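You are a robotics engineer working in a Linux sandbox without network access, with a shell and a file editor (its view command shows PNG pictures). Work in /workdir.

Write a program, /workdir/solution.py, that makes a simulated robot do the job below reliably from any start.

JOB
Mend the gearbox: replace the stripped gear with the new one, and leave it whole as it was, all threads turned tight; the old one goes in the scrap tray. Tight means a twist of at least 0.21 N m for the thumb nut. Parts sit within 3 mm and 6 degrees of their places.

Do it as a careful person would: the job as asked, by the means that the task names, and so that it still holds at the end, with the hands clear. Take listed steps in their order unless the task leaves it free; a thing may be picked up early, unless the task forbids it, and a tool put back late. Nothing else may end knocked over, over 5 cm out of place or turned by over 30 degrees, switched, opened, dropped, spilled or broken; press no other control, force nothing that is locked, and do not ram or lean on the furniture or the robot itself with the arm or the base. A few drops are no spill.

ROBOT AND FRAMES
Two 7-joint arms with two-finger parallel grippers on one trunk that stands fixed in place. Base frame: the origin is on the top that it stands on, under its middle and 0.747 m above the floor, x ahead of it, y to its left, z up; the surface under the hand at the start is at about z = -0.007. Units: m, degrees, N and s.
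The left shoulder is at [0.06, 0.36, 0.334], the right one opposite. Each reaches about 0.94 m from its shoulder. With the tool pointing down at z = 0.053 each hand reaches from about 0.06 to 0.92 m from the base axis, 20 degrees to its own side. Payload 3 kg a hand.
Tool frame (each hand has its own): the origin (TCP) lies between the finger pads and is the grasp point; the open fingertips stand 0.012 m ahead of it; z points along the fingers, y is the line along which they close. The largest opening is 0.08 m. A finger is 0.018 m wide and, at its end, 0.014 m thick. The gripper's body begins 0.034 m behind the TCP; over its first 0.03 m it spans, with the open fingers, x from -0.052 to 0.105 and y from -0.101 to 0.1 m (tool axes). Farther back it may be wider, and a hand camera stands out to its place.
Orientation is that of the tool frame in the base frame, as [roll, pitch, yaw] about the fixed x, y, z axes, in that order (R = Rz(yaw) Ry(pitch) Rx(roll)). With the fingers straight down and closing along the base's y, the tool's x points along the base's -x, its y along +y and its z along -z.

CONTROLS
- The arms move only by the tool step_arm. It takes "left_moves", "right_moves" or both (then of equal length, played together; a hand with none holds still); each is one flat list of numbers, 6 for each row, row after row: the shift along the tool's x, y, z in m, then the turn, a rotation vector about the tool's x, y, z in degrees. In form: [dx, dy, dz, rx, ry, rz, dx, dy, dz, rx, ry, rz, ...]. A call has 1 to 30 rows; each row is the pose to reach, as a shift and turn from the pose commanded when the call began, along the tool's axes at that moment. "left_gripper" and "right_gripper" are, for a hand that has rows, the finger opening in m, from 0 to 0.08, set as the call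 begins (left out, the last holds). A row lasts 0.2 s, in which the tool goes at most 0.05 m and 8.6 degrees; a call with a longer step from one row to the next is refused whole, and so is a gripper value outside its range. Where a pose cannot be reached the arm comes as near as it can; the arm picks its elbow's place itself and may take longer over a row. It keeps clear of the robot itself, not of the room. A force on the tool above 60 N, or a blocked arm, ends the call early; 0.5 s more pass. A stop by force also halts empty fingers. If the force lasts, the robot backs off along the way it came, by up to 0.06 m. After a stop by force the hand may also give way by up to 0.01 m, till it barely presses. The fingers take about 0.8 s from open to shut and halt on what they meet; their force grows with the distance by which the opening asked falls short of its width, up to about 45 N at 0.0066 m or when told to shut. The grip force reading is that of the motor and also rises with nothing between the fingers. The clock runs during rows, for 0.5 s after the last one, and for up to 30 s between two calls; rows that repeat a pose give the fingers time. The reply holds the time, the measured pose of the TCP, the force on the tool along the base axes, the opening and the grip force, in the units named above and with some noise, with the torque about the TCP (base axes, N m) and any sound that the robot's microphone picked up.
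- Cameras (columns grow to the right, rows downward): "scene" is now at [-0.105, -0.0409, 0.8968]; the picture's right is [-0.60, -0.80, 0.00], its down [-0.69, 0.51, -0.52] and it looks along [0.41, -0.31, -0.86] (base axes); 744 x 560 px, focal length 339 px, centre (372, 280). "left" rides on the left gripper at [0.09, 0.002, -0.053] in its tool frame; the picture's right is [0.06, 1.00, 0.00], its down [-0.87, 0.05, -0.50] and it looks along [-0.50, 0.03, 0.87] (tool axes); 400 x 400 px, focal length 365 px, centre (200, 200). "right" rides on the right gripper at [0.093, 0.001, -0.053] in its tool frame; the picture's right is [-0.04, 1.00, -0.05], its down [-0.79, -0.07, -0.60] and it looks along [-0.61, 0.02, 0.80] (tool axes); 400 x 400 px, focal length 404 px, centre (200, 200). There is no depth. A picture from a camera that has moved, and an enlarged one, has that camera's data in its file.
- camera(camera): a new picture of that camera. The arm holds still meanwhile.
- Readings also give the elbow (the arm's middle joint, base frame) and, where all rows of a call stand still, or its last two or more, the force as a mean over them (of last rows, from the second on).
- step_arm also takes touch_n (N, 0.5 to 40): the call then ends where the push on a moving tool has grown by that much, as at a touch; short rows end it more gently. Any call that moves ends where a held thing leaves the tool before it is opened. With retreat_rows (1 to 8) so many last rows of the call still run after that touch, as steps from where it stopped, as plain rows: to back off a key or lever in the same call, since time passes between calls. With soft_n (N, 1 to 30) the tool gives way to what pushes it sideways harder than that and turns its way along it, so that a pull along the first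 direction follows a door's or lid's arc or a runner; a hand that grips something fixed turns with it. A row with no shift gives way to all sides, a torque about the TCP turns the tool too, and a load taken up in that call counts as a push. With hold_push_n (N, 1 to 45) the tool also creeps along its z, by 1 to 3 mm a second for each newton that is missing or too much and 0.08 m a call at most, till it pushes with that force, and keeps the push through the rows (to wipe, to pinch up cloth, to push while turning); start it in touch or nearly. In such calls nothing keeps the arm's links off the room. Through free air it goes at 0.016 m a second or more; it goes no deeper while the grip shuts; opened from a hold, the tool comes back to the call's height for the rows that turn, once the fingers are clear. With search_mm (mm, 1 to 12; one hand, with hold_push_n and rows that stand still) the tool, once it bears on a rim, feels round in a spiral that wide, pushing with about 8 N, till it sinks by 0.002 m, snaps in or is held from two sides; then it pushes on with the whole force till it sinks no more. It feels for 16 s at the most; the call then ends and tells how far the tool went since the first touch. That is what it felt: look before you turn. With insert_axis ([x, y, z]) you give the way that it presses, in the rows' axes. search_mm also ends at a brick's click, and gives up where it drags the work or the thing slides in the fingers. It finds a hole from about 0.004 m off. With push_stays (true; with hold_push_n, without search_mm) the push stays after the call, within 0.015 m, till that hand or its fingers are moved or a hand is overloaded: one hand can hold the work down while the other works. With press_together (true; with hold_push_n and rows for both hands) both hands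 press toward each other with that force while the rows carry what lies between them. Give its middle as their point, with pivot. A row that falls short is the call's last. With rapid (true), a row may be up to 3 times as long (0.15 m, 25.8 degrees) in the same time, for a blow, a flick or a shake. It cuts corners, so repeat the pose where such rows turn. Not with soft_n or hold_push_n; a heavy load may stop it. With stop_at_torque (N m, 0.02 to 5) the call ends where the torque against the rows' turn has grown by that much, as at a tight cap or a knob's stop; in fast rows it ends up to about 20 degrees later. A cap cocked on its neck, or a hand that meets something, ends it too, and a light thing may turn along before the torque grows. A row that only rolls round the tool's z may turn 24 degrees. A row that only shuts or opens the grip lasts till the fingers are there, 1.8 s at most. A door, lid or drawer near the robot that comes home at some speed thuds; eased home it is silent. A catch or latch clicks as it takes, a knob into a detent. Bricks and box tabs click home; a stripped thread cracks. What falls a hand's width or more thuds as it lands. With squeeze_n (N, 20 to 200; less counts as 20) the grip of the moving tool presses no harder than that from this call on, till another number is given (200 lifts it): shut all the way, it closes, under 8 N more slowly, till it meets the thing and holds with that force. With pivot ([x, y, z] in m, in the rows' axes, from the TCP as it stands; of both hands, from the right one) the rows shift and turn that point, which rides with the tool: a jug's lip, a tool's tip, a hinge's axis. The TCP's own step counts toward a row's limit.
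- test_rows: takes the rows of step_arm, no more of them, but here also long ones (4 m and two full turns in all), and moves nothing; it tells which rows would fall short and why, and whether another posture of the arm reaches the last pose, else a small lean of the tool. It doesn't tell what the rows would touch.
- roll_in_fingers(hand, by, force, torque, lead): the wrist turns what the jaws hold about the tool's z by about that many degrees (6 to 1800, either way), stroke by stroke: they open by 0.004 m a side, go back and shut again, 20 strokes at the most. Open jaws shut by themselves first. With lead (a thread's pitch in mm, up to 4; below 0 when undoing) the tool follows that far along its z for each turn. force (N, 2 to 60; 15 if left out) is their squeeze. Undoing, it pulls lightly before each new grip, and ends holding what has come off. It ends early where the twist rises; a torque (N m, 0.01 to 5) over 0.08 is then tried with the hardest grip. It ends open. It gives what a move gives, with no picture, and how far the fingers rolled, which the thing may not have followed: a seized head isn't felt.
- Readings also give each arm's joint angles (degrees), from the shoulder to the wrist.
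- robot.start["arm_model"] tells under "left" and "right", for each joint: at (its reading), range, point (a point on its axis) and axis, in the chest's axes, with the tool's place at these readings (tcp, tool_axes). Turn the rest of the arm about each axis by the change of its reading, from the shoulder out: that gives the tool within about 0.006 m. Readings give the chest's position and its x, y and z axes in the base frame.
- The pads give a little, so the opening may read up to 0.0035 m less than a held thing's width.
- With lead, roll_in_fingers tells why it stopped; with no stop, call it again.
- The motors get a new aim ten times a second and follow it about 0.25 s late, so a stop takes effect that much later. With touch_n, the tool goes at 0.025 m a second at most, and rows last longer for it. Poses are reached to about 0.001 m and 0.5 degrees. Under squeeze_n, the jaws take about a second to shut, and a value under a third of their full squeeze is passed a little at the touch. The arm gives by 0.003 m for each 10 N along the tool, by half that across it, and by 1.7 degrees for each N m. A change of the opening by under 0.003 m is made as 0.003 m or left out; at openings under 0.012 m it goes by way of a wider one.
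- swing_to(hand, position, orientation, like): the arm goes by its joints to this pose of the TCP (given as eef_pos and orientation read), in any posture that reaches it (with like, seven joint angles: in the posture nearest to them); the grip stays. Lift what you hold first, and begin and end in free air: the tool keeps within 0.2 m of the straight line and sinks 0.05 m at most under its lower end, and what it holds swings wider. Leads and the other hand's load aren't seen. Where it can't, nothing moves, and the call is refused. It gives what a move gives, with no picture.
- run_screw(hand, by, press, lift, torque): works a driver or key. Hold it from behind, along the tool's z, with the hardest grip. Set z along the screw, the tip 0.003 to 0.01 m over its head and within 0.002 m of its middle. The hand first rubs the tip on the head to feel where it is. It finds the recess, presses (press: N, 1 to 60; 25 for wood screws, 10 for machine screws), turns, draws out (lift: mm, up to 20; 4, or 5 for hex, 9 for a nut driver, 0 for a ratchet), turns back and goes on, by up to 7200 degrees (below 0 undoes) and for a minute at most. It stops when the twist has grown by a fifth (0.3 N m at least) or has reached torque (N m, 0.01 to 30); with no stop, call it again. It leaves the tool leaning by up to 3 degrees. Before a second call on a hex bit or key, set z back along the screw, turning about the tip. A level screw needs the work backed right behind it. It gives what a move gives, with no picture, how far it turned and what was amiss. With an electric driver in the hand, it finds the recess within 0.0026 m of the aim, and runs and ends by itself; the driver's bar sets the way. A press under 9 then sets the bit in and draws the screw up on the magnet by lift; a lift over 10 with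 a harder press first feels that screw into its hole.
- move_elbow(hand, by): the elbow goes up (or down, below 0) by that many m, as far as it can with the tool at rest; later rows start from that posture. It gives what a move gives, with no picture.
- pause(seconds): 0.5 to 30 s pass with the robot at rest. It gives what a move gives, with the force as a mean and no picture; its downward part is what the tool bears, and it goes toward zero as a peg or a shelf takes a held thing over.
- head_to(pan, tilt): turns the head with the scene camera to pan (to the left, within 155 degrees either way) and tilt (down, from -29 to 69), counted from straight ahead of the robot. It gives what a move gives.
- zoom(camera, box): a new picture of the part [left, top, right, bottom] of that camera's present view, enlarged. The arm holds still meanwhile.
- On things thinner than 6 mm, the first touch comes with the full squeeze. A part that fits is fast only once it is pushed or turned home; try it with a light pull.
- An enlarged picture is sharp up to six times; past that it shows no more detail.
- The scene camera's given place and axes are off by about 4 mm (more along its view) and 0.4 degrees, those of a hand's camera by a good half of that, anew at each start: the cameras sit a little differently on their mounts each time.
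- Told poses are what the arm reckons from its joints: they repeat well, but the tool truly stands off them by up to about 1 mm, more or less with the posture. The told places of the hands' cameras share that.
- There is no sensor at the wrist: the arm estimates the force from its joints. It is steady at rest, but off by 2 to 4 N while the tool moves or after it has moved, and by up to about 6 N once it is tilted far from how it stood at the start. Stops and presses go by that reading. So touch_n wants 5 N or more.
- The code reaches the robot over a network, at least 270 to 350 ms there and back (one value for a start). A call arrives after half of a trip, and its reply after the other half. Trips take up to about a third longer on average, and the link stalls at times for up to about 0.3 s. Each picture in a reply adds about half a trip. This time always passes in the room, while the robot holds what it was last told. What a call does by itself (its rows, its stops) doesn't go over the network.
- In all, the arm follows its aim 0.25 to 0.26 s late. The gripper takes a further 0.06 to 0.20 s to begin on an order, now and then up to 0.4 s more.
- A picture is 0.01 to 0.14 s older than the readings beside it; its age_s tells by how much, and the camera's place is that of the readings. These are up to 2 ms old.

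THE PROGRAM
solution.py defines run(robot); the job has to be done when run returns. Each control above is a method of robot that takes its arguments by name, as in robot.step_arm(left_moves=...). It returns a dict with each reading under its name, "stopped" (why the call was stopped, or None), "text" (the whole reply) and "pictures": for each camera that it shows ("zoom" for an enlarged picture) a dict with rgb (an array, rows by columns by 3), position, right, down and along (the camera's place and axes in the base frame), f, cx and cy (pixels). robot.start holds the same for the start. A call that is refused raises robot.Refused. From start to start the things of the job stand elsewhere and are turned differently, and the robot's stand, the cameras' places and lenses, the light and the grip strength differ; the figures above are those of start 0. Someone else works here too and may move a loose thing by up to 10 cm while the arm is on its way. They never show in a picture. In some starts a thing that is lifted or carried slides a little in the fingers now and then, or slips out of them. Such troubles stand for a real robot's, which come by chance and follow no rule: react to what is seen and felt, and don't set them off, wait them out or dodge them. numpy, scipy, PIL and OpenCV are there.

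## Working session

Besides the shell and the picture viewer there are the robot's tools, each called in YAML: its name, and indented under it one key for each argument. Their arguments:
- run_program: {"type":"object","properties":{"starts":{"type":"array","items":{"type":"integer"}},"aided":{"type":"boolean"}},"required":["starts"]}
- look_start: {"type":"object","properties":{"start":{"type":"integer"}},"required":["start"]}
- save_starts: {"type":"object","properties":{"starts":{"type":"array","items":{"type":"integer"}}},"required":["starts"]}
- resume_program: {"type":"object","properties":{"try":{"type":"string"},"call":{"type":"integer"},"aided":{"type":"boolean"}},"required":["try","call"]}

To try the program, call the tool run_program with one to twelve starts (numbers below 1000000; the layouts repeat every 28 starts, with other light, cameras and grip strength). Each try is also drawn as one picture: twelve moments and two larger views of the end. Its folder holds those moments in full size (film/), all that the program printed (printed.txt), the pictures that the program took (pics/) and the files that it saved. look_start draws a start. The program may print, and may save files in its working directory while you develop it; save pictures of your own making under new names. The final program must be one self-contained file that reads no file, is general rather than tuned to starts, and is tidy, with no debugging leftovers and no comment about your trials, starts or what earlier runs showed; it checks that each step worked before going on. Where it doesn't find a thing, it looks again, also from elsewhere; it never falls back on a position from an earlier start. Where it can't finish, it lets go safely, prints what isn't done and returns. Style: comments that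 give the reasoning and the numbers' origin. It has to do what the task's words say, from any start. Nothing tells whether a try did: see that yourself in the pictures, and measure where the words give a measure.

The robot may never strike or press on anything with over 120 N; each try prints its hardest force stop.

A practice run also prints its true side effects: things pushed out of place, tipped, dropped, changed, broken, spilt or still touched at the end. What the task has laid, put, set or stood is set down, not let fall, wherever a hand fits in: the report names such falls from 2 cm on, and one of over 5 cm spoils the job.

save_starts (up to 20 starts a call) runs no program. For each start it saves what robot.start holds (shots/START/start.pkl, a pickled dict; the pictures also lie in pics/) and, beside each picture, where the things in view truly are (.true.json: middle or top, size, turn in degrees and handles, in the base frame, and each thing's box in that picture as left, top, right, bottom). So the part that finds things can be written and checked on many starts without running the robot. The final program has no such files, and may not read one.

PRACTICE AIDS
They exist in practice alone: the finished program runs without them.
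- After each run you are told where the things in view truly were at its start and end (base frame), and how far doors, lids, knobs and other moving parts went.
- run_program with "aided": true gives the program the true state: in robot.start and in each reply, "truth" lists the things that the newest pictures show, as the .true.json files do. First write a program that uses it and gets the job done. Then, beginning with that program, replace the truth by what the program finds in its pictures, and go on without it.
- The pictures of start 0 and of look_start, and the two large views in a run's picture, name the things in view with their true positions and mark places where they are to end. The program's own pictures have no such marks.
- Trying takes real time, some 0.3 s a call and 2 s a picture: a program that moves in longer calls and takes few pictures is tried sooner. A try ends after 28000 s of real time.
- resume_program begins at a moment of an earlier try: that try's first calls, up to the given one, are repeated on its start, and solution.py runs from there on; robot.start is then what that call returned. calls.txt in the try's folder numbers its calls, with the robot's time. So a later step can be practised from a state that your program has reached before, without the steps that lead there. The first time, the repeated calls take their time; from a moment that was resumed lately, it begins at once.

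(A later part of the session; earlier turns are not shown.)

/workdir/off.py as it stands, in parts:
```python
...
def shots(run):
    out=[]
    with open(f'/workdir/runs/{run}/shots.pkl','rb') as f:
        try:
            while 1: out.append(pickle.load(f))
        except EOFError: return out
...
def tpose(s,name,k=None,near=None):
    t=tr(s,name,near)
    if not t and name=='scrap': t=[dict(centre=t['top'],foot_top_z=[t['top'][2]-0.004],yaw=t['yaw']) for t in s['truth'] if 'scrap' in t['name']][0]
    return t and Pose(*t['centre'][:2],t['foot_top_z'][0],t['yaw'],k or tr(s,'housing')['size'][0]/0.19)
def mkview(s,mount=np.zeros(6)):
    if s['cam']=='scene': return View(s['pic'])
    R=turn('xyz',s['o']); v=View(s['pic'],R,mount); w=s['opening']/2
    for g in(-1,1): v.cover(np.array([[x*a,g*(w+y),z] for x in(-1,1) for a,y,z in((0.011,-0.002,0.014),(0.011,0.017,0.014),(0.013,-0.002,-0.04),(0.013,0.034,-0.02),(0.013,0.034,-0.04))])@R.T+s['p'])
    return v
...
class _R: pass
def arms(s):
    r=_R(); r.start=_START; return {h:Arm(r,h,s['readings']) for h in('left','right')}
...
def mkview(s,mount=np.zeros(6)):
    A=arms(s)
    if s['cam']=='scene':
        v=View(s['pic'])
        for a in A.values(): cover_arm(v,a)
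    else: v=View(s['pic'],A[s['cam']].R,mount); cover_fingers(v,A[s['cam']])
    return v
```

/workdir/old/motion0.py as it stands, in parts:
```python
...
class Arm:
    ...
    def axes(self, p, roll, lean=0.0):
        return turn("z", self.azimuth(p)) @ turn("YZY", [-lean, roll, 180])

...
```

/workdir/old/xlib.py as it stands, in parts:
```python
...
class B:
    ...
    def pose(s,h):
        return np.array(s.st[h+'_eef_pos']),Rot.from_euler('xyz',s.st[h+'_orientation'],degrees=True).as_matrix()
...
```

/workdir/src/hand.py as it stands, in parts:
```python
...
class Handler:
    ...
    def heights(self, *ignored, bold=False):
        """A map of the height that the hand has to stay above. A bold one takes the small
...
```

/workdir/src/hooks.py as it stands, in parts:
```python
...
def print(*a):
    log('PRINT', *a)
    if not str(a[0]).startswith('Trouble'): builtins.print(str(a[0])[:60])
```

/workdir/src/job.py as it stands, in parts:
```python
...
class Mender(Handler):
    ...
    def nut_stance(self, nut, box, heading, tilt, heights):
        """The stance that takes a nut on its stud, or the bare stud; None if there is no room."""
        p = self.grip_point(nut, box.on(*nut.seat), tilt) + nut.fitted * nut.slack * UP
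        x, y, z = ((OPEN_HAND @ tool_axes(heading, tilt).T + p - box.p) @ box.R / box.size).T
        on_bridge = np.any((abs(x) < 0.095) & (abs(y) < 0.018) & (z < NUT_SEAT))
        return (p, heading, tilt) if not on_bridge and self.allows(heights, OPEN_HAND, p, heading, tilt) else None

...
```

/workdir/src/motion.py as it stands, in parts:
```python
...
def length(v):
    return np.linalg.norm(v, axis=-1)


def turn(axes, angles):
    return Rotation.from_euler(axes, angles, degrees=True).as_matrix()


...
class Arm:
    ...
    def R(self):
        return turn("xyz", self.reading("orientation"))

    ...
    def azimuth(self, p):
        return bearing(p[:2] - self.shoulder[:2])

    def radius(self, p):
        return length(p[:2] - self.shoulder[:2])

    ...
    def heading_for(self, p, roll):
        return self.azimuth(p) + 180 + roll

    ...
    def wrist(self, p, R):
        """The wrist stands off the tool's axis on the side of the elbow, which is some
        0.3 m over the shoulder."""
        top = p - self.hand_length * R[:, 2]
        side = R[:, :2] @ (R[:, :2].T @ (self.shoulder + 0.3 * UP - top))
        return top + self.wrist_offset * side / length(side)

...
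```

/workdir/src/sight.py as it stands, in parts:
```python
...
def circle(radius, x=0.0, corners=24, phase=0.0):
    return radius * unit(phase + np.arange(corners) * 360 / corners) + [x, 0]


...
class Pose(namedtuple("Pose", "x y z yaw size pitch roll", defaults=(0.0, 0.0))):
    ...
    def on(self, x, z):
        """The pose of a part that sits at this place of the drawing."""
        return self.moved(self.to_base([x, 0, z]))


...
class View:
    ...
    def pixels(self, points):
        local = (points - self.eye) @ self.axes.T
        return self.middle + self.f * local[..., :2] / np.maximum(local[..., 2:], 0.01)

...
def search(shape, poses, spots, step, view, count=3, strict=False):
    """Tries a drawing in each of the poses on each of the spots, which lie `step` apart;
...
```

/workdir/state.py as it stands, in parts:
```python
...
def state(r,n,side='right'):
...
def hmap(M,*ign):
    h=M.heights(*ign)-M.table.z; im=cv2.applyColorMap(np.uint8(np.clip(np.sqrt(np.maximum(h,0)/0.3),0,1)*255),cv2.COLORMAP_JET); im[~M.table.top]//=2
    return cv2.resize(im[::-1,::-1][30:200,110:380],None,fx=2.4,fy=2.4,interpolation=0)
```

```bash
cd /workdir && ls runs | tail -14; cat state.py; cat t20.py | head -30; cat s.sh tr.sh; d=$(ls -d runs/037_*101*); cut -c1-200 $d/log.txt | head -60
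```

```text
036_start63
036_start74
037_start100
037_start101
037_start102
037_start103
037_start104
037_start105
037_start106
037_start107
037_start108
037_start109
037_start110
037_start111
from off import *
from off import _R,_START
def state(r,n,side='right'):
    S=[s for s in shots(r) if s['n']<=n]; rb=_R(); rb.start=_START; M=Mender(rb); T=M.table
    M.arm=[a for a in M.arms if a.side==side][0]
    V=[mkview(s) for s in S if s['n']<22 or 'measure_box' in str(s['tag'])]; T.find_top(V[0]); T.find_leaflets(V[0])
    for v in V: T.cover_leaflets(v); T.note(v)
    for th,nm in((M.box,'housing'),(M.new_gear,'new gear'),(M.tray,'scrap')):
        th.pose=tpose(S[6],nm,1.0 if nm=='scrap' else None); T.bare|=T.patch(th.hull(),0.025); th.pose=tpose(S[-1],nm,1.0 if nm=='scrap' else None)
    T.z=M.box.pose.z; M.arm.readings.update(S[-1]['readings']); M.arm.resync(1.0)
    return M,S
def hmap(M,*ign):
    h=M.heights(*ign)-M.table.z; im=cv2.applyColorMap(np.uint8(np.clip(np.sqrt(np.maximum(h,0)/0.3),0,1)*255),cv2.COLORMAP_JET); im[~M.table.top]//=2
    return cv2.resize(im[::-1,::-1][30:200,110:380],None,fx=2.4,fy=2.4,interpolation=0)
from state import *
M,S=state('035_start63',960)
M.home=tpose(S[6],'housing'); M.new_gear.fitted=True; M.old_gear.fitted=False; M.old_gear.pose=tpose(S[-1],'stripped')
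print(M.box.pose[:4],M.home[:4]); t=time.time()
print(bool(M.next_lead(M.box.pose,M.home,*M.floor_plan())),time.time()-t)
print(next(M.places(bool,0.03,9),None),time.time()-t)
#!/bin/bash
python3 sm.py "$@" | cut -c1-${W:-125} | sed -E 's/ t[0-9]+ / /; s/ yaw[-0-9.]+//; s/thumb //; s/confirm True/c/; s/ (putting|taking|fitting|leaving) [^:]*:/:/'
#!/bin/bash
# tr.sh run from to : trace and log lines
(awk -v a=$2 -v b=$3 '$1>=a && $1<=b && $3!="camera"' runs/$1/trace.txt | sed -E "s/step_arm //; s/'(right|left)_moves'://; s/'(right|left)_gripper'/g/; s/stopped in (row [0-9]+) \([a-z]+ hand\):/\1/; s/the force on the tool changed by as much as was asked/TOUCH/; s/; the commanded pose[^]]*//; s/\.0([],])/\1/g; s/([^0-9])0\.([0-9])/\1.\2/g; s/ \[\]$//" | cut -c1-260;  awk -v a=$2 -v b=$3 '$1>=a && $1<=b' runs/$1/log.txt | cut -c1-170) | sort -s -n -k1,1 | head -${4:-40}
19 t40 work_place right 0 [0.09,0.075,0,0]
19 t40 work_place left 0 [0.09,0.045,0,0]
21 t44 choose_arm right 2 gearbox err[6.2 1.2 -1.0] yaw0.5 lean0/0 new gear err[5.0 -3.3 -1.0] yaw-0.3 lean0/0 tray [0.3506,-0.3727,-0.005,19.2] lean0
25 t52 refine True 0.66 gearbox err[3.4 3.6 1.3] yaw0.6 lean0/0
52 t104 measure_box gearbox err[0.2 0.1 -0.5] yaw0.4 lean0/0 0.9642 [0.183,0.087,0.091] [0.0041,0.0006,0.0004,-0.1441,0.2419,0.1158] [0,0]
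87 t166 seek 0.3366 tray err[316.8 81.7 -0.5] yaw-25.7 lean0/0 [[0.33,0],[0.24,0],[0.23,0]]
91 t176 seek 0.4044 tray err[48.9 433.7 -0.5] yaw-17.8 lean0/0 [[0.29,0],[0.28,0],[0.18,0]]
93 t180 refine False 0.29 tray [0.3949,0.0627,-0.0045,91.2] lean0
93 t180 confirm False 0.29 tray [0.3949,0.0627,-0.0045,91.2] lean0 z0
95 t183 seek 0.426 tray err[-245.1 212.5 -0.5] yaw24.5 lean0/0 [[0.34,0],[0.19,0],[0.18,0]]
97 t188 refine False 0.29 tray err[-245.1 212.5 -0.5] yaw24.5 lean0/0
97 t188 confirm False 0.29 tray err[-245.1 212.5 -0.5] yaw24.5 lean0/0 z0
99 t191 seek 0.4516 tray err[-241.6 63.8 -0.5] yaw-19.0 lean0/0 [[0.16,0],[0.11,0],[0.1,0]]
101 t195 refine True 0.44 tray err[-239.9 55.6 -0.5] yaw-19.0 lean0/0
101 t195 confirm True 0.44 tray err[-239.9 55.6 -0.5] yaw-19.0 lean0/0 z0
103 t198 refine True 0.88 new gear err[0.3 0.9 -0.5] yaw-0.4 lean0/0
103 t198 work_place right 0 [0.105,0.075,0,0]
104 t204 REFUSED swing_to it found no way there; nothing moved
118 t232 refine True 0.78 gearbox err[-0.4 -0.4 -0.5] yaw-0.4 lean0/0
129 t255 refine True 0.58 gearbox err[0.4 0.0 -0.5] yaw0.1 lean0/0
129 t255 walk 0.0084
131 t257 refine True 0.56 gearbox err[0.6 0.0 -0.5] yaw0.1 lean0/0
156 t302 measure_box gearbox err[0.4 -0.7 0.3] yaw0.1 lean0/0 0.9647 [0.183,0.087,0.091] [0.0048,0.0004,-0.0004,-0.1382,0.195,0.0993] [0,0]
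159 t320 refine True 0.56 gearbox err[0.6 -0.6 0.3] yaw0.1 lean0/0
172 t343 twist 0.07 -22.5 [9] T(thumb nut [0.231,-0.034,0.082] y101.0 t0) -49
173 t343 swing False 0 0.59 -49 311.1
176 t348 twist 0.02 -22.5 [0] T(thumb nut [0.231,-0.034,0.082] y124.0 t0) -49
177 t348 swing False 0 0.6 -49 311.1
188 t381 comes_up False 0.5 [-1.7,2.1,-7.9]
191 t389 comes_up False 0.5 [-2.6,3.1,-7.3]
194 t397 comes_up False 0.5 [-1.1,0,-9.1]
197 t405 comes_up False 0.5 [-2.7,2.8,-8.1]
200 t413 comes_up False 0.5 [-2.6,1.4,-8.9]
206 t429 comes_up False 0.2 [-1.3,0.4,-7.8]
209 t437 comes_up False 0.5 [-2,1.4,-7]
212 t445 comes_up False 0.4 [-2.9,2.1,-7.5]
215 t454 comes_up False 0.1 [-0.3,0.4,-9.5]
221 t470 comes_up False 0.1 [-1.4,1.7,-5.9]
224 t478 comes_up True 2.8 [-0.7,0.9,-1]
225 t478 swing False 0 0.65 -49 311.1
226 t478 take_hold  see_hold 0.4 thumb nut err[-0.2 0.2 -0.2] yaw-8.9 lean0/0
228 t481 follow_slide  see_hold [-0,0,0] thumb nut err[0.3 -0.4 0.4] yaw-8.9 lean0/0
232 t492 set_down True [0.19,0.07,0.0134] 0.2124 0
234 t496 refine True 0.57 gearbox err[0.5 0.0 0.3] yaw0.2 lean0/0
246 t516 twist -0.01 -22.5 [9] T(thumb nut [0.327,-0.144,0.084] y-51.0 t0) -49
247 t516 swing False 0 0.56 -49 311.2
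250 t521 twist 0.01 -22.5 [0] T(thumb nut [0.327,-0.144,0.084] y-29.0 t0) -49
251 t521 swing False 0 0.46 -49 311.2
259 t545 comes_up False 0.2 [-0.1,-0.6,-9.7]
262 t554 comes_up False -0 [-0.6,1.7,-8.2]
265 t562 comes_up False -0 [-2.7,2.3,-10]
268 t570 comes_up False 0.9 [-2.1,2.4,-7.2]
274 t587 comes_up False -0 [-1.6,1.7,-8.5]
277 t595 comes_up False -0 [-1.5,2.2,-7.6]
280 t603 comes_up False 0.1 [-0.5,0,-8.1]
283 t611 comes_up True 3 [-0.2,0.1,-1.2]
284 t611 swing False 0 0.47 -49 311.2
285 t611 take_hold  see_hold 0.47 thumb nut err[-0.8 -0.4 0.0] yaw-5.8 lean0/0
287 t614 follow_slide  see_hold [0,-0,0.1] thumb nut err[-0.7 -0.2 -0.2] yaw-5.8 lean0/0
291 t625 set_down True [0.37,0.01,0.0137] 0.1 0
```

```bash
cd /workdir && d=$(ls -d runs/037_*102*); cut -c1-220 $d/log.txt | tail -50; cat src/hooks.py
```

```text
751 t1490 walk 0.0113
756 t1501 twist 0.43 2.5 [30] T(thumb nut [0.144,-0.102,0.082] y85.0 t0) -107
759 t1506 twist 0.48 2.5 [30] T(thumb nut [0.144,-0.103,0.082] y83.0 t0) -107
759 t1506 draw_tight True 30
760 t1506 swing False 0 0.59 -107 252.7
763 t1510 refine True 0.66 gearbox err[-1.5 0.4 0.0] yaw-0.3 lean0/0
763 t1510 PRINT Trouble in leaving the gearbox in its place, with its nuts tight: the hand has no room to tighten the thumb nut
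767 t1515 refine True 0.65 gearbox err[-1.3 0.3 0.0] yaw-0.3 lean0/0
769 t1521 refine True 0.75 tray err[-0.9 0.3 0.0] yaw0.5 lean0/0
772 t1525 refine True 0.74 stripped gear err[-0.2 0.4 1.0] yaw-0.2 lean0/0
776 t1534 refine True 0.64 gearbox err[-1.2 0.2 0.0] yaw-0.3 lean0/0
776 t1534 walk 0.0116
776 t1534 PRINT Trouble in leaving the gearbox in its place, with its nuts tight: the hand has no room to tighten the thumb nut
780 t1539 refine True 0.64 gearbox err[-1.2 0.1 0.0] yaw-0.3 lean0/0
782 t1545 refine True 0.72 tray err[-1.0 0.1 0.0] yaw0.6 lean0/0
786 t1551 refine True 0.73 stripped gear err[-0.2 0.6 1.0] yaw-0.2 lean0/0
790 t1559 refine True 0.63 gearbox err[-1.3 0.4 0.0] yaw-0.3 lean0/0
800 t1578 refine True 0.64 gearbox err[-1.3 -0.1 0.0] yaw-0.2 lean0/0
800 t1578 walk 0.0116
805 t1589 twist 0.47 2.5 [30] T(thumb nut [0.144,-0.103,0.082] y82.0 t0) -107
810 t1596 twist None 2.5 [30] T(thumb nut [0.144,-0.103,0.082] y79.0 t0) -107
813 t1600 twist 0.6 2.5 [23] T(thumb nut [0.144,-0.103,0.082] y77.0 t0) -107
813 t1600 draw_tight True 23
814 t1600 swing False 0 0.72 -107 252.8
817 t1605 refine True 0.64 gearbox err[-1.0 0.0 0.0] yaw-0.0 lean0/0
817 t1605 PRINT Trouble in leaving the gearbox in its place, with its nuts tight: the hand has no room to tighten the thumb nut
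821 t1610 refine True 0.65 gearbox err[-1.0 0.0 0.0] yaw-0.0 lean0/0
836 t1640 REFUSED swing_to it found no way there; nothing moved
836 t1640 measure_box gearbox err[-0.7 0.1 0.1] yaw-0.1 lean0/0 0.954 [0.181,0.086,0.09] [0.0029,0.0003,-0.0036,0.0636,-0.1276,0.0377] [0,0]
841 t1658 refine True 0.64 gearbox err[-0.8 0.2 0.1] yaw-0.1 lean0/0
843 t1664 refine True 0.72 tray err[-3.8 2.1 0.1] yaw0.5 lean0/0
847 t1669 refine True 0.75 stripped gear err[-0.2 0.5 1.0] yaw-0.2 lean0/0
851 t1678 refine True 0.64 gearbox err[-1.0 0.1 0.1] yaw-0.1 lean0/0
851 t1678 walk 0.0122
851 t1678 PRINT Trouble in leaving the gearbox in its place, with its nuts tight: the hand has no room to tighten the thumb nut
855 t1684 refine True 0.64 gearbox err[-0.9 0.1 0.1] yaw-0.1 lean0/0
858 t1691 refine True 0.69 tray err[-3.9 2.0 0.1] yaw0.5 lean0/0
860 t1694 refine True 0.74 stripped gear err[-0.1 0.3 1.0] yaw-0.2 lean0/0
864 t1702 refine True 0.63 gearbox err[-1.0 0.2 0.1] yaw-0.1 lean0/0
864 t1702 walk 0.0121
864 t1702 PRINT Trouble in leaving the gearbox in its place, with its nuts tight: the hand has no room to tighten the thumb nut
868 t1708 refine True 0.63 gearbox err[-1.0 0.1 0.1] yaw-0.1 lean0/0
870 t1713 refine True 0.72 tray err[-4.0 2.2 0.1] yaw0.5 lean0/0
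874 t1719 refine True 0.74 stripped gear err[-0.1 0.4 1.0] yaw-0.2 lean0/0
878 t1727 refine True 0.64 gearbox err[-0.7 0.1 0.1] yaw-0.1 lean0/0
878 t1727 walk 0.0123
878 t1727 PRINT Trouble in leaving the gearbox in its place, with its nuts tight: the hand has no room to tighten the thumb nut
882 t1733 refine True 0.64 gearbox err[-0.9 0.1 0.1] yaw-0.1 lean0/0
882 t1733 walk 0.0122
884 t1738 PRINT Not done: leaving the gearbox in its place, with its nuts tight

def _err(thing, pose=None):
    pose = pose or thing.pose
    name = {'gearbox': 'housing', 'tray': 'scrap'}.get(thing.name, thing.name)
    t = T(name, pose.xy)
    if not t or 'foot_top_z' not in t: return '%s %s lean%.0f' % (thing.name, _fmt(list(pose[:4])), pose.lean)
    e = 1000 * (np.r_[pose.on(0, thing.height / 2).xy - t['centre'][:2], pose.on(0, thing.height / 2).z - t['centre'][2] if pose.lean > 3 else pose.z - t['foot_top_z'][0]])
    return '%s err[%.1f %.1f %.1f] yaw%.1f lean%.0f/%s' % (thing.name, *e, wrap(pose.yaw - t.get('yaw', 0), thing.period), pose.lean, t.get('tilt'))
def _hook(cls, name, after):
    f = getattr(cls, name)
    def g(self, *a, **k):
        old = _state.get('tag'); _state['tag'] = name + ' ' + str(getattr(a[0], 'name', '') if a else ''); _state['me'] = self
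        try: r = f(self, *a, **k)
        finally: _state['tag'] = old
        o = after(self, r, *a)
        if o is not None: log(name, *o)
        return r
    setattr(cls, name, g)
_bf = best_fit
def best_fit(*a):
    r = _bf(*a); _state['score'] = round(float(r[0]), 2); return r
_F = lambda s: [round(float(v), 1) for v in s.arm.reading('ft_force')]
_hook(Handler, 'find', lambda s, r, t, *a: None)
_hook(Handler, 'refine', lambda s, r, t, v: (r, _state['score'], _err(t)))
_hook(Handler, 'seek', lambda s, r, t, *a: r and (r[0][0], _err(t, r[0][1]), [(round(float(a), 2), round(b.lean)) for a, b in r[1:4]]) or None)
_sl = strict_likeness
def strict_likeness(*a):
    r = _sl(*a); _state['strict'] = round(float(r), 2); return r
_hook(Handler, 'confirm', lambda s, r, t, *a: (r, _state['strict'] if t in s.parts else _state['score'], _err(t), 'z%.0f' % (1000 * (t.bottom(t.pose) - s.table.z))))
def _th(s, r, p): _state['h'] = s.hold.p; return (' see_hold', _state['score'], _err(p, s.held_pose(s.hold)))
_hook(Handler, 'take_hold', _th)
_hook(Handler, 'follow_slide', lambda s, r, v: (' see_hold', np.round(1000 * (s.hold.p - _state['h']), 1), _err(s.held, s.held_pose(s.hold))))
_hook(Handler, 'set_down', lambda s, r, p, h, t, *a: (r, p, t, *a))
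_hook(Mender, 'choose_arm', lambda s, r: (s.arm.side, len(s.table.leaflets), _err(s.box), _err(s.new_gear), _err(s.tray)))
_hook(Mender, 'measure_box', lambda s, r: (_err(s.box), s.box.pose.size, T('housing') and T('housing').get('size'), s.arm.mount, [n.slack for n in s.nuts]))
_hook(Mender, 'work_place', lambda s, r, *a: (s.arm.side, len(a), r and np.array(r[:4]) - s.box.pose[:4]))
_hook(Mender, 'walk', lambda s, r, g, t: (s.off_by(s.box.pose, g),))
_hook(Mender, 'comes_up', lambda s, r: (r, round(1000 * (s.arm.p[2] - s.arm.aim_p[2]) + 3, 1), _F(s)))
_hook(Mender, 'twist', lambda s, r, n, *a: (r, a[0], a[1:], TS('thumb nut', s.arm.p), T('housing') and T('housing').get('yaw')))
_hook(Mender, 'swing', lambda s, r, n: (bool(r), r, _state['score'], T('housing') and T('housing').get('yaw'), s.box.pose.yaw))
_hook(Mender, 'offer', lambda s, r, p, *a: (_err(p, s.held_pose(s.hold)), 'aim', np.round(1000 * (s.held_pose(s.hold).xy - s.seat(p).xy), 1), _err(s.box)))
_hook(Mender, 'feel_for_hole', lambda s, r: (s.held and s.height_over(s.held.seat[1]),))
_hook(Mender, 'wiggle', lambda s, r, *a: (s.held and s.height_over(s.held.seat[1]),))
_hook(Mender, 'height_on_seat', lambda s, r, p: ('sits', r, _state['score'], p.name, TS(p.name, s.seat(p).xy)))
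_hook(Mender, 'draw_tight', lambda s, r, n, *a: (r, s.press))
_hook(Mender, 'finish', lambda s, r: [TS('thumb nut', s.seat(n).xy) for n in s.nuts] + [TS('housing')])
def print(*a):
    log('PRINT', *a)
    if not str(a[0]).startswith('Trouble'): builtins.print(str(a[0])[:60])
```

```bash
cd /workdir && cat > t27.py <<'E'
from state import *
M,S=state('037_start102',763)
M.home=tpose(S[6],'housing'); M.new_gear.fitted=True; M.old_gear.fitted=False; M.old_gear.pose=tpose(S[-1],'stripped')
print(M.box.pose[:5],M.home[:4])
for box in (M.box.pose,M.home):
  for nut in M.nuts:
    p=box.on(*nut.seat).p; H=M.heights(M.box)
    print('nut',p.round(3),'radius',M.arm.radius(p).round(3),'az',M.arm.azimuth(p).round())
    for tilt in M.TILTS:
        ok=[r for r in range(-180,180,3) if M.nut_stance(nut,box,M.arm.heading_for(p,r),tilt,H)]
        if ok: print('  ',tilt,ok)
cv2.imwrite('v/a.png',hmap(M))
E
python3 t27.py | cut -c1-200; awk '$1>=700 && $1<=752' runs/037_start102/log.txt | cut -c1-150 | tail -20
```

```text
(0.123, -0.172, -0.002, -107.0, 0.9526315789473684) (0.115, -0.175, -0.002, -111.0)
nut [ 0.144 -0.103  0.075] radius 0.271 az 72.0
   20 [-54, -51, -48, -45]
   -20 [126]
   25 [-69, -66, -63, -60, -57, -54, -51, -48, -45, -42]
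   30 [-177, -75, -72, -69, -66, -63, -60, -57, -54, -51, -48, -45, -42, -39, -36]
   35 [-84, -81, -78, -75, -72, -69, -66, -63, -60, -57, -54, -51, -48, -45, -42, -39, -36, -33]
   40 [-87, -84, -81, -78, -75, -72, -69, -66, -63, -60, -57, -54, -51, -48, -45, -42, -39, -36, -30]
   45 [-93, -90, -87, -84, -81, -78, -75, -72, -69, -66, -63, -60, -57, -54, -51, -48, -45, -42, -39, -36, -33, -30]
   50 [-93, -90, -87, -84, -81, -78, -75, -72, -69, -66, -63, -60, -57, -54, -51, -48, -45, -42, -39, -36, -33, -30, -27]
   55 [-93, -90, -87, -84, -81, -78, -75, -72, -69, -66, -63, -60, -57, -54, -51, -48, -45, -42, -39, -36, -33, -30, -27, -24]
   60 [-93, -90, -87, -84, -81, -78, -75, -72, -69, -66, -63, -60, -57, -54, -51, -48, -45, -42, -39, -36, -33, -30, -27, -21]
nut [ 0.102 -0.241  0.075] radius 0.126 az 71.0
nut [ 0.141 -0.107  0.075] radius 0.265 az 72.0
   20 [-48]
   25 [-63, -60, -57, -54, -51, -48, -45, -42]
   30 [-180, -177, -72, -69, -66, -63, -60, -57, -54, -51, -48, -45, -42, -39]
   35 [-81, -78, -75, -72, -69, -66, -63, -60, -57, -54, -51, -48, -45, -42, -39, -36]
   40 [-84, -81, -78, -75, -72, -69, -66, -63, -60, -57, -54, -51, -48, -45, -42, -39, -36, -33]
   45 [-90, -87, -84, -81, -78, -75, -72, -69, -66, -63, -60, -57, -54, -51, -48, -45, -42, -39, -36, -33, -30]
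   50 [-93, -90, -87, -84, -81, -78, -75, -72, -69, -66, -63, -60, -57, -54, -51, -48, -45, -42, -39, -36, -33, -30, -24]
   55 [-93, -90, -87, -84, -81, -78, -75, -72, -69, -66, -63, -60, -57, -54, -51, -48, -45, -42, -39, -36, -33, -30, -27]
   60 [-93, -90, -87, -84, -81, -78, -75, -72, -69, -66, -63, -60, -57, -54, -51, -48, -45, -42, -39, -36, -33, -30, -27, -24]
nut [ 0.089 -0.243  0.075] radius 0.121 az 76.0
700 t1401 swing False 0 0.64 -133 226.7
703 t1407 twist 0.03 22.5 [] T(thumb nut [0.195,-0.067,0.082] y70.0 t0) -133
704 t1407 swing False 0 0.6 -133 226.7
707 t1412 twist 0.33 22.5 [] T(thumb nut [0.195,-0.067,0.082] y48.0 t0) -133
708 t1412 swing False 0 0.58 -133 226.7
711 t1418 twist 0.4 2.5 [30] T(thumb nut [0.195,-0.067,0.082] y46.0 t0) -133
714 t1423 twist 0.33 2.5 [30] T(thumb nut [0.195,-0.067,0.082] y44.0 t0) -133
717 t1427 twist 0.32 2.5 [30] T(thumb nut [0.195,-0.067,0.082] y42.0 t0) -133
717 t1427 draw_tight True 30
718 t1427 swing False 0 0.56 -133 226.7
723 t1436 refine True 0.65 gearbox err[-0.8 -0.1 0.0] yaw-0.5 lean0/0
725 t1438 refine True 0.64 gearbox err[-0.8 -0.2 0.0] yaw-0.5 lean0/0
729 t1443 height_on_seat sits -0.0003 0.68 thumb nut T(thumb nut [0.195,-0.067,0.082] y42.0 t0)
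731 t1446 refine True 0.66 gearbox err[-0.9 -0.4 0.0] yaw-0.5 lean0/0
741 t1467 refine True 0.65 gearbox err[-0.5 0.8 0.0] yaw-0.2 lean0/0
741 t1467 walk 0.0097
751 t1490 refine True 0.67 gearbox err[-1.6 0.2 0.0] yaw-0.3 lean0/0
751 t1490 walk 0.0113
```

View /workdir/runs/037_start102/film.png

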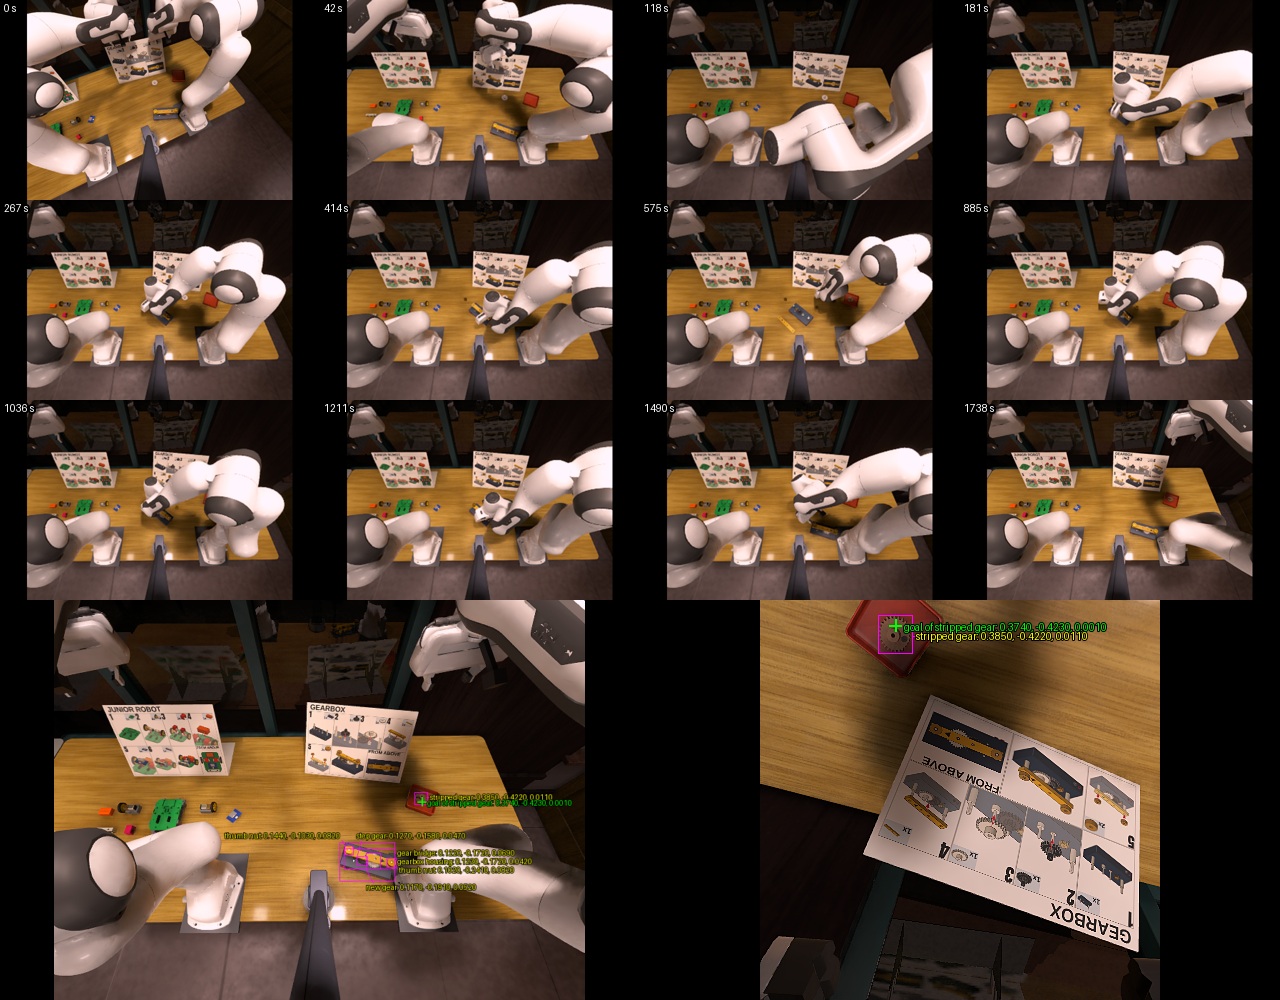

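```bash
cd /workdir && ./tr.sh 037_start101 46 58 14 | cut -c1-300; ./tr.sh 037_start101 80 88 8 | cut -c1-300; cat src/dev.py | cut -c1-220
```

```text
47 97.7 {(30,[.0699,.2126,-.158,54.8291,24.7334,-55.2959]),g:.08} [-.013,-.201,.2873] [-180,-59.3,3.9] [-.8,.1,3] [-.31,.33,-.23] .0799 .0 [111,-46.6,42.6,166.3,-13.6,93.7,-48]
48 99.6 {(5,[-.0416,.0027,.021,1.4027,.6233,-.8511])} [-.016,-.2047,.2411] [180,-60,5.5] [0,-.1,1.6] [-.1,.38,.19] .0799 .0 [110,-39.6,47.6,169,-12,86.5,-42]
49 100.8 swing_to {'hand':'right','position':[-.016,-.204,.241],'like':[113.924,-36.92,42.721,168.828,-14.669,87.313,-38.874],'orientation':[180,-60,5.497]} [-.016,-.2047,.2413] [-179.9,-60,5.4] [-.3,-.3,1.1] [-.11,.34,.09] .0799 .1 [113.6,-37.3,43.1,168.8,-14
50 102.4 swing_to {'hand':'right','position':[-.016,-.204,.241],'like':[132.185,-29.793,21.651,168.023,-23.022,91.252,-28.664],'orientation':[180,-60,5.497]} [-.0165,-.2046,.241] [-179.9,-59.9,5.4] [-1,-1.1,2] [-.14,.31,.18] .0799 .1 [130.2,-30.7,24,168,-22,90
51 104.0 swing_to {'hand':'right','position':[-.016,-.204,.241],'like':[152.52,-27.388,-.452,167.179,-28.869,95.588,-20.876],'orientation':[180,-60,5.497]} [-.0168,-.2045,.2412] [-179.9,-59.9,5.4] [-.9,0,1.8] [-.3,.3,.16] .0799 .0 [148.2,-28.2,4.5,167.3,-27.3,
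52 t104 measure_box gearbox err[0.2 0.1 -0.5] yaw0.4 lean0/0 0.9642 [0.183,0.087,0.091] [0.0041,0.0006,0.0004,-0.1441,0.2419,0.1158] [0,0]
53 117.9 {(30,[.0983,-.0448,.1818,-69.8139,-15.0403,57.7652]),g:.08} [.045,-.1559,.4376] [-179.8,-52.4,-30.2] [-1.8,-.4,.8] [.07,-.16,-.07] .0799 .0 [128.1,-37.9,-4.4,141.3,-26.4,123.9,-29.3] ["right hand out of reach, approached as far as the arm can: row 11 
54 119.1 {(19,[.1288,-.1937,.2154,-49.6771,-15.4657,84.6718])} [.0458,-.156,.4345] [-179.7,-52.5,-30.1] [-2,-.1,1.1] [.09,-.09,-.13] .0799 .1 [128,-38.1,-4.5,141.9,-26.6,123.4,-29.3] ["right hand out of reach, approached as far as the arm can: row 1 (row 1: th
55 120.3 {(30,[.0326,.0115,.4997,-99.3818,-4.8278,135.4898]),g:.08} [.0457,-.156,.4345] [-179.7,-52.4,-30.1] [-1.9,-.1,1.2] [.1,-.07,-.12] .0799 .0 [128,-38.1,-4.4,141.9,-26.6,123.4,-29.3] ["right hand out of reach, approached as far as the arm can: row 2 (row
56 121.6 {(27,[.0221,-.0072,.485,-81.9145,-14.7621,111.776]),g:.08} [.0457,-.156,.4345] [-179.7,-52.5,-30.1] [-2,0,1.2] [.09,-.08,-.13] .0799 .0 [128,-38.1,-4.4,141.9,-26.6,123.4,-29.3] ["right hand out of reach, approached as far as the arm can: row 2 (row 2:
57 122.9 {(28,[.0767,-.0109,.4669,-95.9184,-8.619,119.4162]),g:.08} [.0457,-.156,.4345] [-179.7,-52.5,-30.1] [-2.1,-.1,1.1] [.09,-.09,-.12] .0799 .0 [128,-38.1,-4.4,141.9,-26.6,123.4,-29.3] ["right hand out of reach, approached as far as the arm can: row 2 (ro
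58 124.2 {(29,[.0833,.0023,.4755,-105.1272,-4.0562,130.9386]),g:.08} [.0457,-.156,.4345] [-179.7,-52.5,-30.1] [-2,-.1,1] [.09,-.1,-.12] .0799 .0 [128,-38.1,-4.4,141.9,-26.6,123.4,-29.3] ["right hand out of reach, approached as far as the arm can: row 2 (row 2:
80 151.1 {(30,[.1181,-.0279,.4581,-86.2403,-11.7084,98.6873]),g:.08} [.0457,-.156,.4345] [-179.7,-52.5,-30.1] [-1.9,-.1,1.1] [.08,-.08,-.13] .0799 .0 [128,-38.1,-4.4,141.9,-26.6,123.4,-29.3] ["right hand out of reach, approached as far as the arm can: row 2 (r
81 152.2 {(7,[.006,-.1327,.0475,-12.3959,-4.6269,23.958])} [.0457,-.156,.4345] [-179.7,-52.5,-30.1] [-1.9,.1,1.1] [.06,-.1,-.15] .0799 .0 [128,-38.1,-4.4,141.9,-26.6,123.4,-29.3] ["right hand out of reach, approached as far as the arm can: row 1 (row 1: the ar
82 153.5 {(30,[.0908,-.2215,.3923,-23.4915,-19.7681,25.5741]),g:.08} [.0457,-.156,.4345] [-179.7,-52.5,-30.1] [-1.8,0,1] [.08,-.09,-.15] .0799 .0 [128,-38.1,-4.4,141.9,-26.6,123.4,-29.3] ["right hand out of reach, approached as far as the arm can: row 2 (row 2
83 154.6 {(17,[.1526,-.0526,.1631,-5.6533,-7.0262,10.401])} [.0457,-.156,.4345] [-179.7,-52.5,-30.1] [-1.7,.1,1] [.07,-.08,-.14] .0799 .1 [128,-38.1,-4.4,141.9,-26.6,123.4,-29.3] ["right hand out of reach, approached as far as the arm can: row 1 (row 1: the ar
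84 155.8 {(30,[.1017,-.1854,.4136,-.8819,-20.9848,.7048]),g:.08} [.0457,-.156,.4345] [-179.7,-52.5,-30.1] [-1.8,.1,1.1] [.07,-.08,-.14] .0799 .1 [128,-38.1,-4.4,141.9,-26.6,123.4,-29.3] ["right hand out of reach, approached as far as the arm can: row 2 (row 2:
85 159.3 {(13,[.1275,.0895,.1402,-.1278,-6.5131,.2379])} [.1643,-.3277,.4502] [-180,-46.3,-29.9] [-1.2,-.1,1] [.24,.2,-.1] .0799 .1 [128.6,-84.3,-1.5,157,-32.2,147.6,-42.2]
86 166.0 {(29,[.0961,-.1677,.4466,8.0076,-21.1985,-11.1643]),g:.08} [.585,-.377,.2095] [-179.8,-24.6,-16.5] [-.4,.7,1] [0,.09,-.26] .0799 .1 [90.6,-80.5,-84.3,139.7,-102.6,77.1,-109.7]
87 t166 seek 0.3366 tray err[316.8 81.7 -0.5] yaw-25.7 lean0/0 [[0.33,0],[0.24,0],[0.23,0]]
import builtins, pickle, time as _time
_f = open('log.txt', 'w')
_shots = open('shots.pkl', 'wb')
_state = {'n': 0, 'truth': [], 't': 0}
def _fmt(x):
    if isinstance(x, (float, np.floating)): return '%g' % round(x, 4 if abs(x) < 2 else 1)
    if isinstance(x, (np.ndarray, list, tuple)) and np.ndim(np.array(x, dtype=object)) > 0: return '[' + ','.join(_fmt(v) for v in x) + ']'
    return str(x)
def log(*a): builtins.print(_state['n'], 't%.0f' % _state['t'], *[_fmt(x) for x in a], file=_f, flush=True)
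def T(name, near=None):
    c = [t for t in _state['truth'] if name in t['name'] and 'centre' in t]
    if not c: return None
    return c[0] if near is None else min(c, key=lambda t: np.linalg.norm(np.array(t['centre'][:len(near)]) - near))
def TS(name, near=None):
    t = T(name, near)
    return 'T(none)' if t is None else ('T(%s %s y%s t%s)' % (name, t['centre'], t.get('yaw'), t.get('tilt'))).replace(', ', ',')
class Spy:
    def __init__(s, r):
        s._r = r; s.start = r.start; s.Refused = r.Refused; s._last = dict(r.start); _state['truth'] = r.start.get('truth', [])
        s._c = open('trace.txt', 'w')
    def __getattr__(s, name):
        def call(**k):
            try:
                r = getattr(s._r, name)(**k)
            except s.Refused as e:
                log('REFUSED', name, str(e)[:200]); raise
            _state['n'] += 1; _state['t'] = r.get('t', _state['t'])
            if 'truth' in r:
                names = {t['name'] for t in r['truth']}
                _state['truth'] = r['truth'] + [t for t in _state['truth'] if t['name'] not in names]
            s._last.update(r)
            h = 'left' if 'left_moves' in k or k.get('hand') == 'left' else 'right'
            brief = {a: ((np.round(b, 3).tolist() if isinstance(b, (float, list)) else b) if 'moves' not in a else (len(b) // 6, [round(x, 4) for x in b[-6:]])) for a, b in k.items()}
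            extra = [l for l in r['text'].split('\n') if not l.startswith(('t:', 'left_', 'right_', 'left joints', 'right joints', 'chest', 'head', 'taken', 'stops so far'))]
            builtins.print(_state['n'], _state['t'], name, str(brief).replace(' ', ''), *[str(r.get(h + x, '')).replace(' ', '') for x in ('_eef_pos', '_orientation', '_ft_force', '_ft_torque', '_opening', '_grasp_force'
            for c, p in r.get('pictures', {}).items():
                cam = k.get('camera', c)
                pickle.dump(dict(n=_state['n'], tag=_state.get('tag'), cam=cam, pic=p, truth=_state['truth'], p=s._last.get(cam + '_eef_pos'), o=s._last.get(cam + '_orientation'), opening=s._last.get(cam + '_opening'), r
            return r
        return call
```

```bash
cd /workdir && awk '$1==53' runs/037_start101/trace.txt | cut -c200-900; echo; for d in runs/03[3-7]_*; do n=$(grep -c "out of reach" $d/trace.txt); [ $n -gt 0 ] && echo -n "$(basename $d):$n "; done; echo; grep -h "out of reach" runs/03[3-7]_*/trace.txt | grep -o "(row [0-9]*: [^);]*" | sed -E 's/row [0-9]+: //; s/[0-9.]+/N/g' | sort | uniq -c | sort -rn | head; grep -h "REFUSED" runs/03[3-7]_*/log.txt | cut -d' ' -f3- | sort | uniq -c
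```

```text
 [128.1,-37.9,-4.4,141.3,-26.4,123.9,-29.3] ["right hand out of reach, approached as far as the arm can: row 11 (row 11: the arm would meet the robot's body; short by 0.009 m and 4.0 degrees)"]

035_start35:1 035_start46:8 035_start73:20 035_start74:8 036_start33:17 036_start46:4 036_start50:3 036_start52:4 036_start74:8 037_start101:32 037_start102:8 
     92 (the arm would meet the robot's body
     18 (the arm would meet the other arm
      2 (the arm is stretched
      1 (joint N at its end (N is at the shoulder
     21 REFUSED swing_to it found no way there; nothing movedgrep: runs/033_start74/trace.txt: No such file or directory
bash: [: -gt: unary operator expected
```

```bash
cd /workdir && cat > t28.py <<'E'
from off import *
from off import _R,_START
import glob,re,ast
rb=_R(); rb.start=_START; M=Mender(rb)
for d in sorted(glob.glob('runs/03[0-7]_*')):
    try: L=open(d+'/trace.txt').read().split('\n')
    except: continue
    last=None
    for l in L:
        if 'out of reach' in l:
            w=l.split(' '); p=np.array(ast.literal_eval(w[4])); o=ast.literal_eval(w[5]); q=ast.literal_eval(w[10])
            arm=M.arms['left hand' in l]; R=turn('xyz',o)
            if last is None or length(p-last)>0.02:
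                why=re.search(r'\(row \d+: ([^;]*)',l).group(1)[-22:]
                print(d[5:],w[0],arm.side[0],p.round(2),'top',(p-arm.hand_length*R[:,2]).round(2),'wrist',arm.wrist(p,R).round(2),np.round(q).astype(int),why)
            last=p
E
python3 t28.py | cut -c1-190 | head -50
```

```text
031_start68 193 r [0.54 0.15 0.31] top [0.53 0.26 0.49] wrist [0.48 0.19 0.52] [ 53  60   0  28 -21 114 -47] the arm is stretched
031_start73 675 r [ 0.45 -0.29  0.07] top [ 0.29 -0.29  0.19] wrist [ 0.34 -0.32  0.26] [   6   12    7  159 -164   44   -5] (1 is at the shoulder)
032_start68 353 r [0.43 0.29 0.21] top [0.39 0.37 0.39] wrist [0.36 0.29 0.42] [ 70  69 -14  28  -9  99 -54] the arm is stretched
032_start70 748 r [0.26 0.18 0.4 ] top [0.28 0.23 0.6 ] wrist [0.25 0.16 0.63] [56 14 16 87 -3 94  3] uld meet the other arm
032_start70 843 r [0.32 0.28 0.31] top [0.32 0.28 0.52] wrist [0.29 0.2  0.52] [105  36 -50  84  28  73 -35] uld meet the other arm
032_start70 905 r [0.2  0.   0.22] top [0.21 0.08 0.41] wrist [0.18 0.01 0.44] [164  48 -97 137  36  80 -46]  meet the robot's body
032_start74 201 r [0.39 0.12 0.39] top [0.45 0.21 0.57] wrist [0.41 0.14 0.62] [ 13  70 102  63 -56 134  40] uld meet the other arm
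032_start74 202 r [0.37 0.14 0.39] top [0.44 0.21 0.57] wrist [0.4  0.14 0.61] [ 15  74 108  64 -58 135  50] uld meet the other arm
032_start74 215 l [ 0.49 -0.08  0.38] top [ 0.5  -0.19  0.56] wrist [ 0.45 -0.13  0.6 ] [ 13  54  77  61 -60 127 -14] uld meet the other arm
032_start74 246 r [ 0.04 -0.16  0.38] top [-0.03 -0.02  0.53] wrist [-0.02 -0.09  0.59] [ 86 -35  16 144  -6 114 -21]  meet the robot's body
035_start35 274 r [ 0.4  -0.14  0.02] top [ 0.32 -0.17  0.21] wrist [ 0.29 -0.24  0.18] [ 58  32 -20 160   0 -33  25] (1 is at the shoulder)
035_start46 37 l [ 0.09 -0.17  0.43] top [ 0.06 -0.23  0.63] wrist [ 0.06 -0.14  0.65] [ 74   5  16  95 -10  95 -28] uld meet the other arm
035_start73 223 r [0.23 0.3  0.44] top [0.32 0.33 0.62] wrist [0.3  0.25 0.64] [ 66  49   7  30  20 118  60] the arm is stretched
035_start73 343 r [-0.01 -0.24  0.12] top [-0.08 -0.1   0.26] wrist [-0.06 -0.15  0.32] [ 89 -10  32 169   6  70  -4]  meet the robot's body
035_start73 348 r [-0.01 -0.23  0.38] top [-0.08 -0.09  0.52] wrist [-0.05 -0.14  0.58] [115 -41   2 149   1 121   0]  meet the robot's body
035_start73 360 r [-0.01 -0.23  0.26] top [-0.08 -0.09  0.4 ] wrist [-0.05 -0.14  0.46] [ 75 -43  43 161  14 104 -22]  meet the robot's body
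035_start73 365 r [ 0.   -0.22  0.23] top [-0.06 -0.09  0.37] wrist [-0.03 -0.14  0.43] [ 72 -42  46 166  16  95 -15]  meet the robot's body
035_start73 531 r [-0.03 -0.18  0.37] top [-0.06 -0.07  0.54] wrist [-0.03 -0.13  0.59] [104 -42   6 149   6 107   3]  meet the robot's body
035_start73 534 r [ 0.01 -0.31  0.39] top [-0.05 -0.22  0.57] wrist [-0.   -0.28  0.61] [117 -73   6 159   4 125 -12]  meet the robot's body
035_start74 75 r [0.41 0.11 0.39] top [0.46 0.2  0.57] wrist [0.42 0.14 0.62] [ 12  63  94  63 -53 132  29] uld meet the other arm
035_start74 76 r [0.37 0.14 0.39] top [0.44 0.21 0.57] wrist [0.4  0.15 0.61] [ 15  75 109  63 -60 136  50] uld meet the other arm
035_start74 92 l [ 0.49 -0.08  0.38] top [ 0.5  -0.19  0.56] wrist [ 0.45 -0.13  0.6 ] [ 13  55  79  61 -61 128 -14] uld meet the other arm
035_start74 122 r [ 0.04 -0.16  0.38] top [-0.03 -0.02  0.53] wrist [-0.02 -0.09  0.59] [ 88 -35  14 144  -6 114 -20]  meet the robot's body
036_start33 581 r [-0.03 -0.13  0.42] top [-0.04 -0.01  0.58] wrist [-0.02 -0.08  0.64] [ 84 -34  18 135   9 115  -1]  meet the robot's body
036_start33 676 r [-0.   -0.11  0.42] top [-0.04  0.01  0.58] wrist [-0.03 -0.06  0.64] [106 -28   0 133  -2 112  -3]  meet the robot's body
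036_start33 805 r [ 0.01 -0.14  0.43] top [-0.04  0.01  0.56] wrist [-0.03 -0.05  0.63] [115 -27  -8 132  -3 125   0]  meet the robot's body
036_start46 40 r [ 0.06 -0.15  0.39] top [-0.02 -0.03  0.53] wrist [-0.02 -0.09  0.59] [ 83 -37  19 145 -10 111 -29]  meet the robot's body
036_start46 43 r [ 0.05 -0.15  0.43] top [-0.03 -0.03  0.58] wrist [-0.03 -0.1   0.63] [ 84 -37  18 139 -11 117 -32]  meet the robot's body
036_start50 293 r [ 0.34 -0.33  0.09] top [ 0.25 -0.34  0.28] wrist [ 0.18 -0.36  0.25] [-109   17   93  168 -142   12  117]  meet the robot's body
036_start52 363 r [ 0.02 -0.2   0.39] top [-0.03 -0.05  0.52] wrist [-0.02 -0.1   0.59] [ 68 -44  32 146   2 120 -26]  meet the robot's body
036_start74 74 r [0.41 0.11 0.39] top [0.46 0.2  0.57] wrist [0.42 0.14 0.62] [ 12  65  96  62 -54 133  30] uld meet the other arm
036_start74 75 r [0.37 0.14 0.39] top [0.44 0.21 0.57] wrist [0.4  0.15 0.62] [ 16  76 110  63 -61 136  51] uld meet the other arm
036_start74 91 l [ 0.49 -0.08  0.39] top [ 0.5  -0.19  0.56] wrist [ 0.45 -0.13  0.6 ] [ 13  53  77  61 -59 126 -14] uld meet the other arm
036_start74 124 r [ 0.04 -0.16  0.38] top [-0.03 -0.02  0.53] wrist [-0.02 -0.09  0.59] [ 92 -34  12 144  -7 114 -18]  meet the robot's body
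037_start101 53 r [ 0.04 -0.16  0.44] top [-0.1  -0.07  0.56] wrist [-0.09 -0.14  0.62] [128 -38  -4 141 -26 124 -29]  meet the robot's body
037_start102 42 r [ 0.01 -0.13  0.43] top [-0.04  0.01  0.57] wrist [-0.03 -0.05  0.64] [118 -28 -10 132  -6 121  -2]  meet the robot's body
037_start102 836 r [ 0.01 -0.11  0.44] top [-0.04  0.04  0.57] wrist [-0.03 -0.02  0.64] [156 -32 -44 126  -9 125  17]  meet the robot's body
```

```bash
cd /workdir && cat > t29.py <<'E'
from off import *
ims=[]
for r in ('037_start101','037_start102','036_start33','035_start73'):
    for s in shots(r):
        if s['cam'] in('left','right'):
            v=mkview(s); px=v.pixels(np.array([[-0.03,0,0.08]]))[0]
            if (np.array([-0.03,0,0.08])-v.eye)@v.axes[2]>0.1 and 90<px[0]<310 and 60<px[1]<280 and len(ims)<40:
                im=np.ascontiguousarray(s['pic']['rgb'][...,::-1]).copy()
                for x in (0.0,-0.12):
                    for z in (0,.1,.2,.3,.4):
                        q=v.pixels(np.array([[x,0,z]]))[0]; cv2.circle(im,tuple(int(a) for a in q),3,(0,255,0) if x==0 else (0,0,255),-1)
                ims.append((abs(v.axes[2][1])-0.3*abs(v.axes[2][2]),len(ims),im))
print(len(ims))
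ims=[i[2] for i in sorted(ims,reverse=True)][:3]
cv2.imwrite('v/a.png',np.hstack(ims))
E
python3 t29.py
```

```text
0Traceback (most recent call last):
  File "/workdir/t29.py", line 15, in <module>
    cv2.imwrite('v/a.png',np.hstack(ims))
                          ~~~~~~~~~^^^^^
    return _nx.concatenate(arrs, 1, dtype=dtype, casting=casting)
           ~~~~~~~~~~~~~~~^^^^^^^^^^^^^^^^^^^^^^^^^^^^^^^^^^^^^^^
ValueError: need at least one array to concatenate
```

View /workdir/v/a.png

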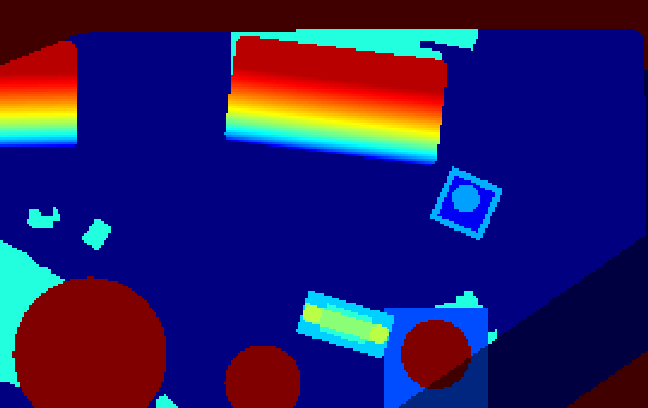

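```bash
cd /workdir && cat > t29.py <<'E'
from off import *
import glob
ims=[]
def mark(s):
    v=mkview(s); im=np.ascontiguousarray(s['pic']['rgb'][...,::-1]).copy()
    for x in (0.0,-0.12):
        for z in (0,.1,.2,.3,.4):
            P=np.array([x,0,z])
            if (P-v.eye)@v.axes[2]>0.02:
                q=v.pixels(P[None])[0]; cv2.circle(im,tuple(int(a) for a in q),3,(0,255,0) if x==0 else (0,0,255),-1)
    return im
S=shots('037_start102'); sc=mark(S[0])[160:560,170:570]
for r in [d[5:] for d in sorted(glob.glob('runs/03[5-7]_*'))][::2]:
    for s in shots(r):
        if s['cam'] in('left','right'):
            pic=s['pic']; d=np.array([0,0,0.03])-pic['position']; z=d@pic['along']
            if z>0.1 and abs(d@pic['right']/z)<0.42 and -0.45<d@pic['down']/z<0.3:
                ims.append((abs(pic['along'][1]),len(ims),mark(s)))
print(len(ims))
ims=[i[2] for i in sorted(ims,reverse=True)][:2]
cv2.imwrite('v/a.png',np.hstack([sc]+ims))
E
python3 t29.py
```

```text
10
```

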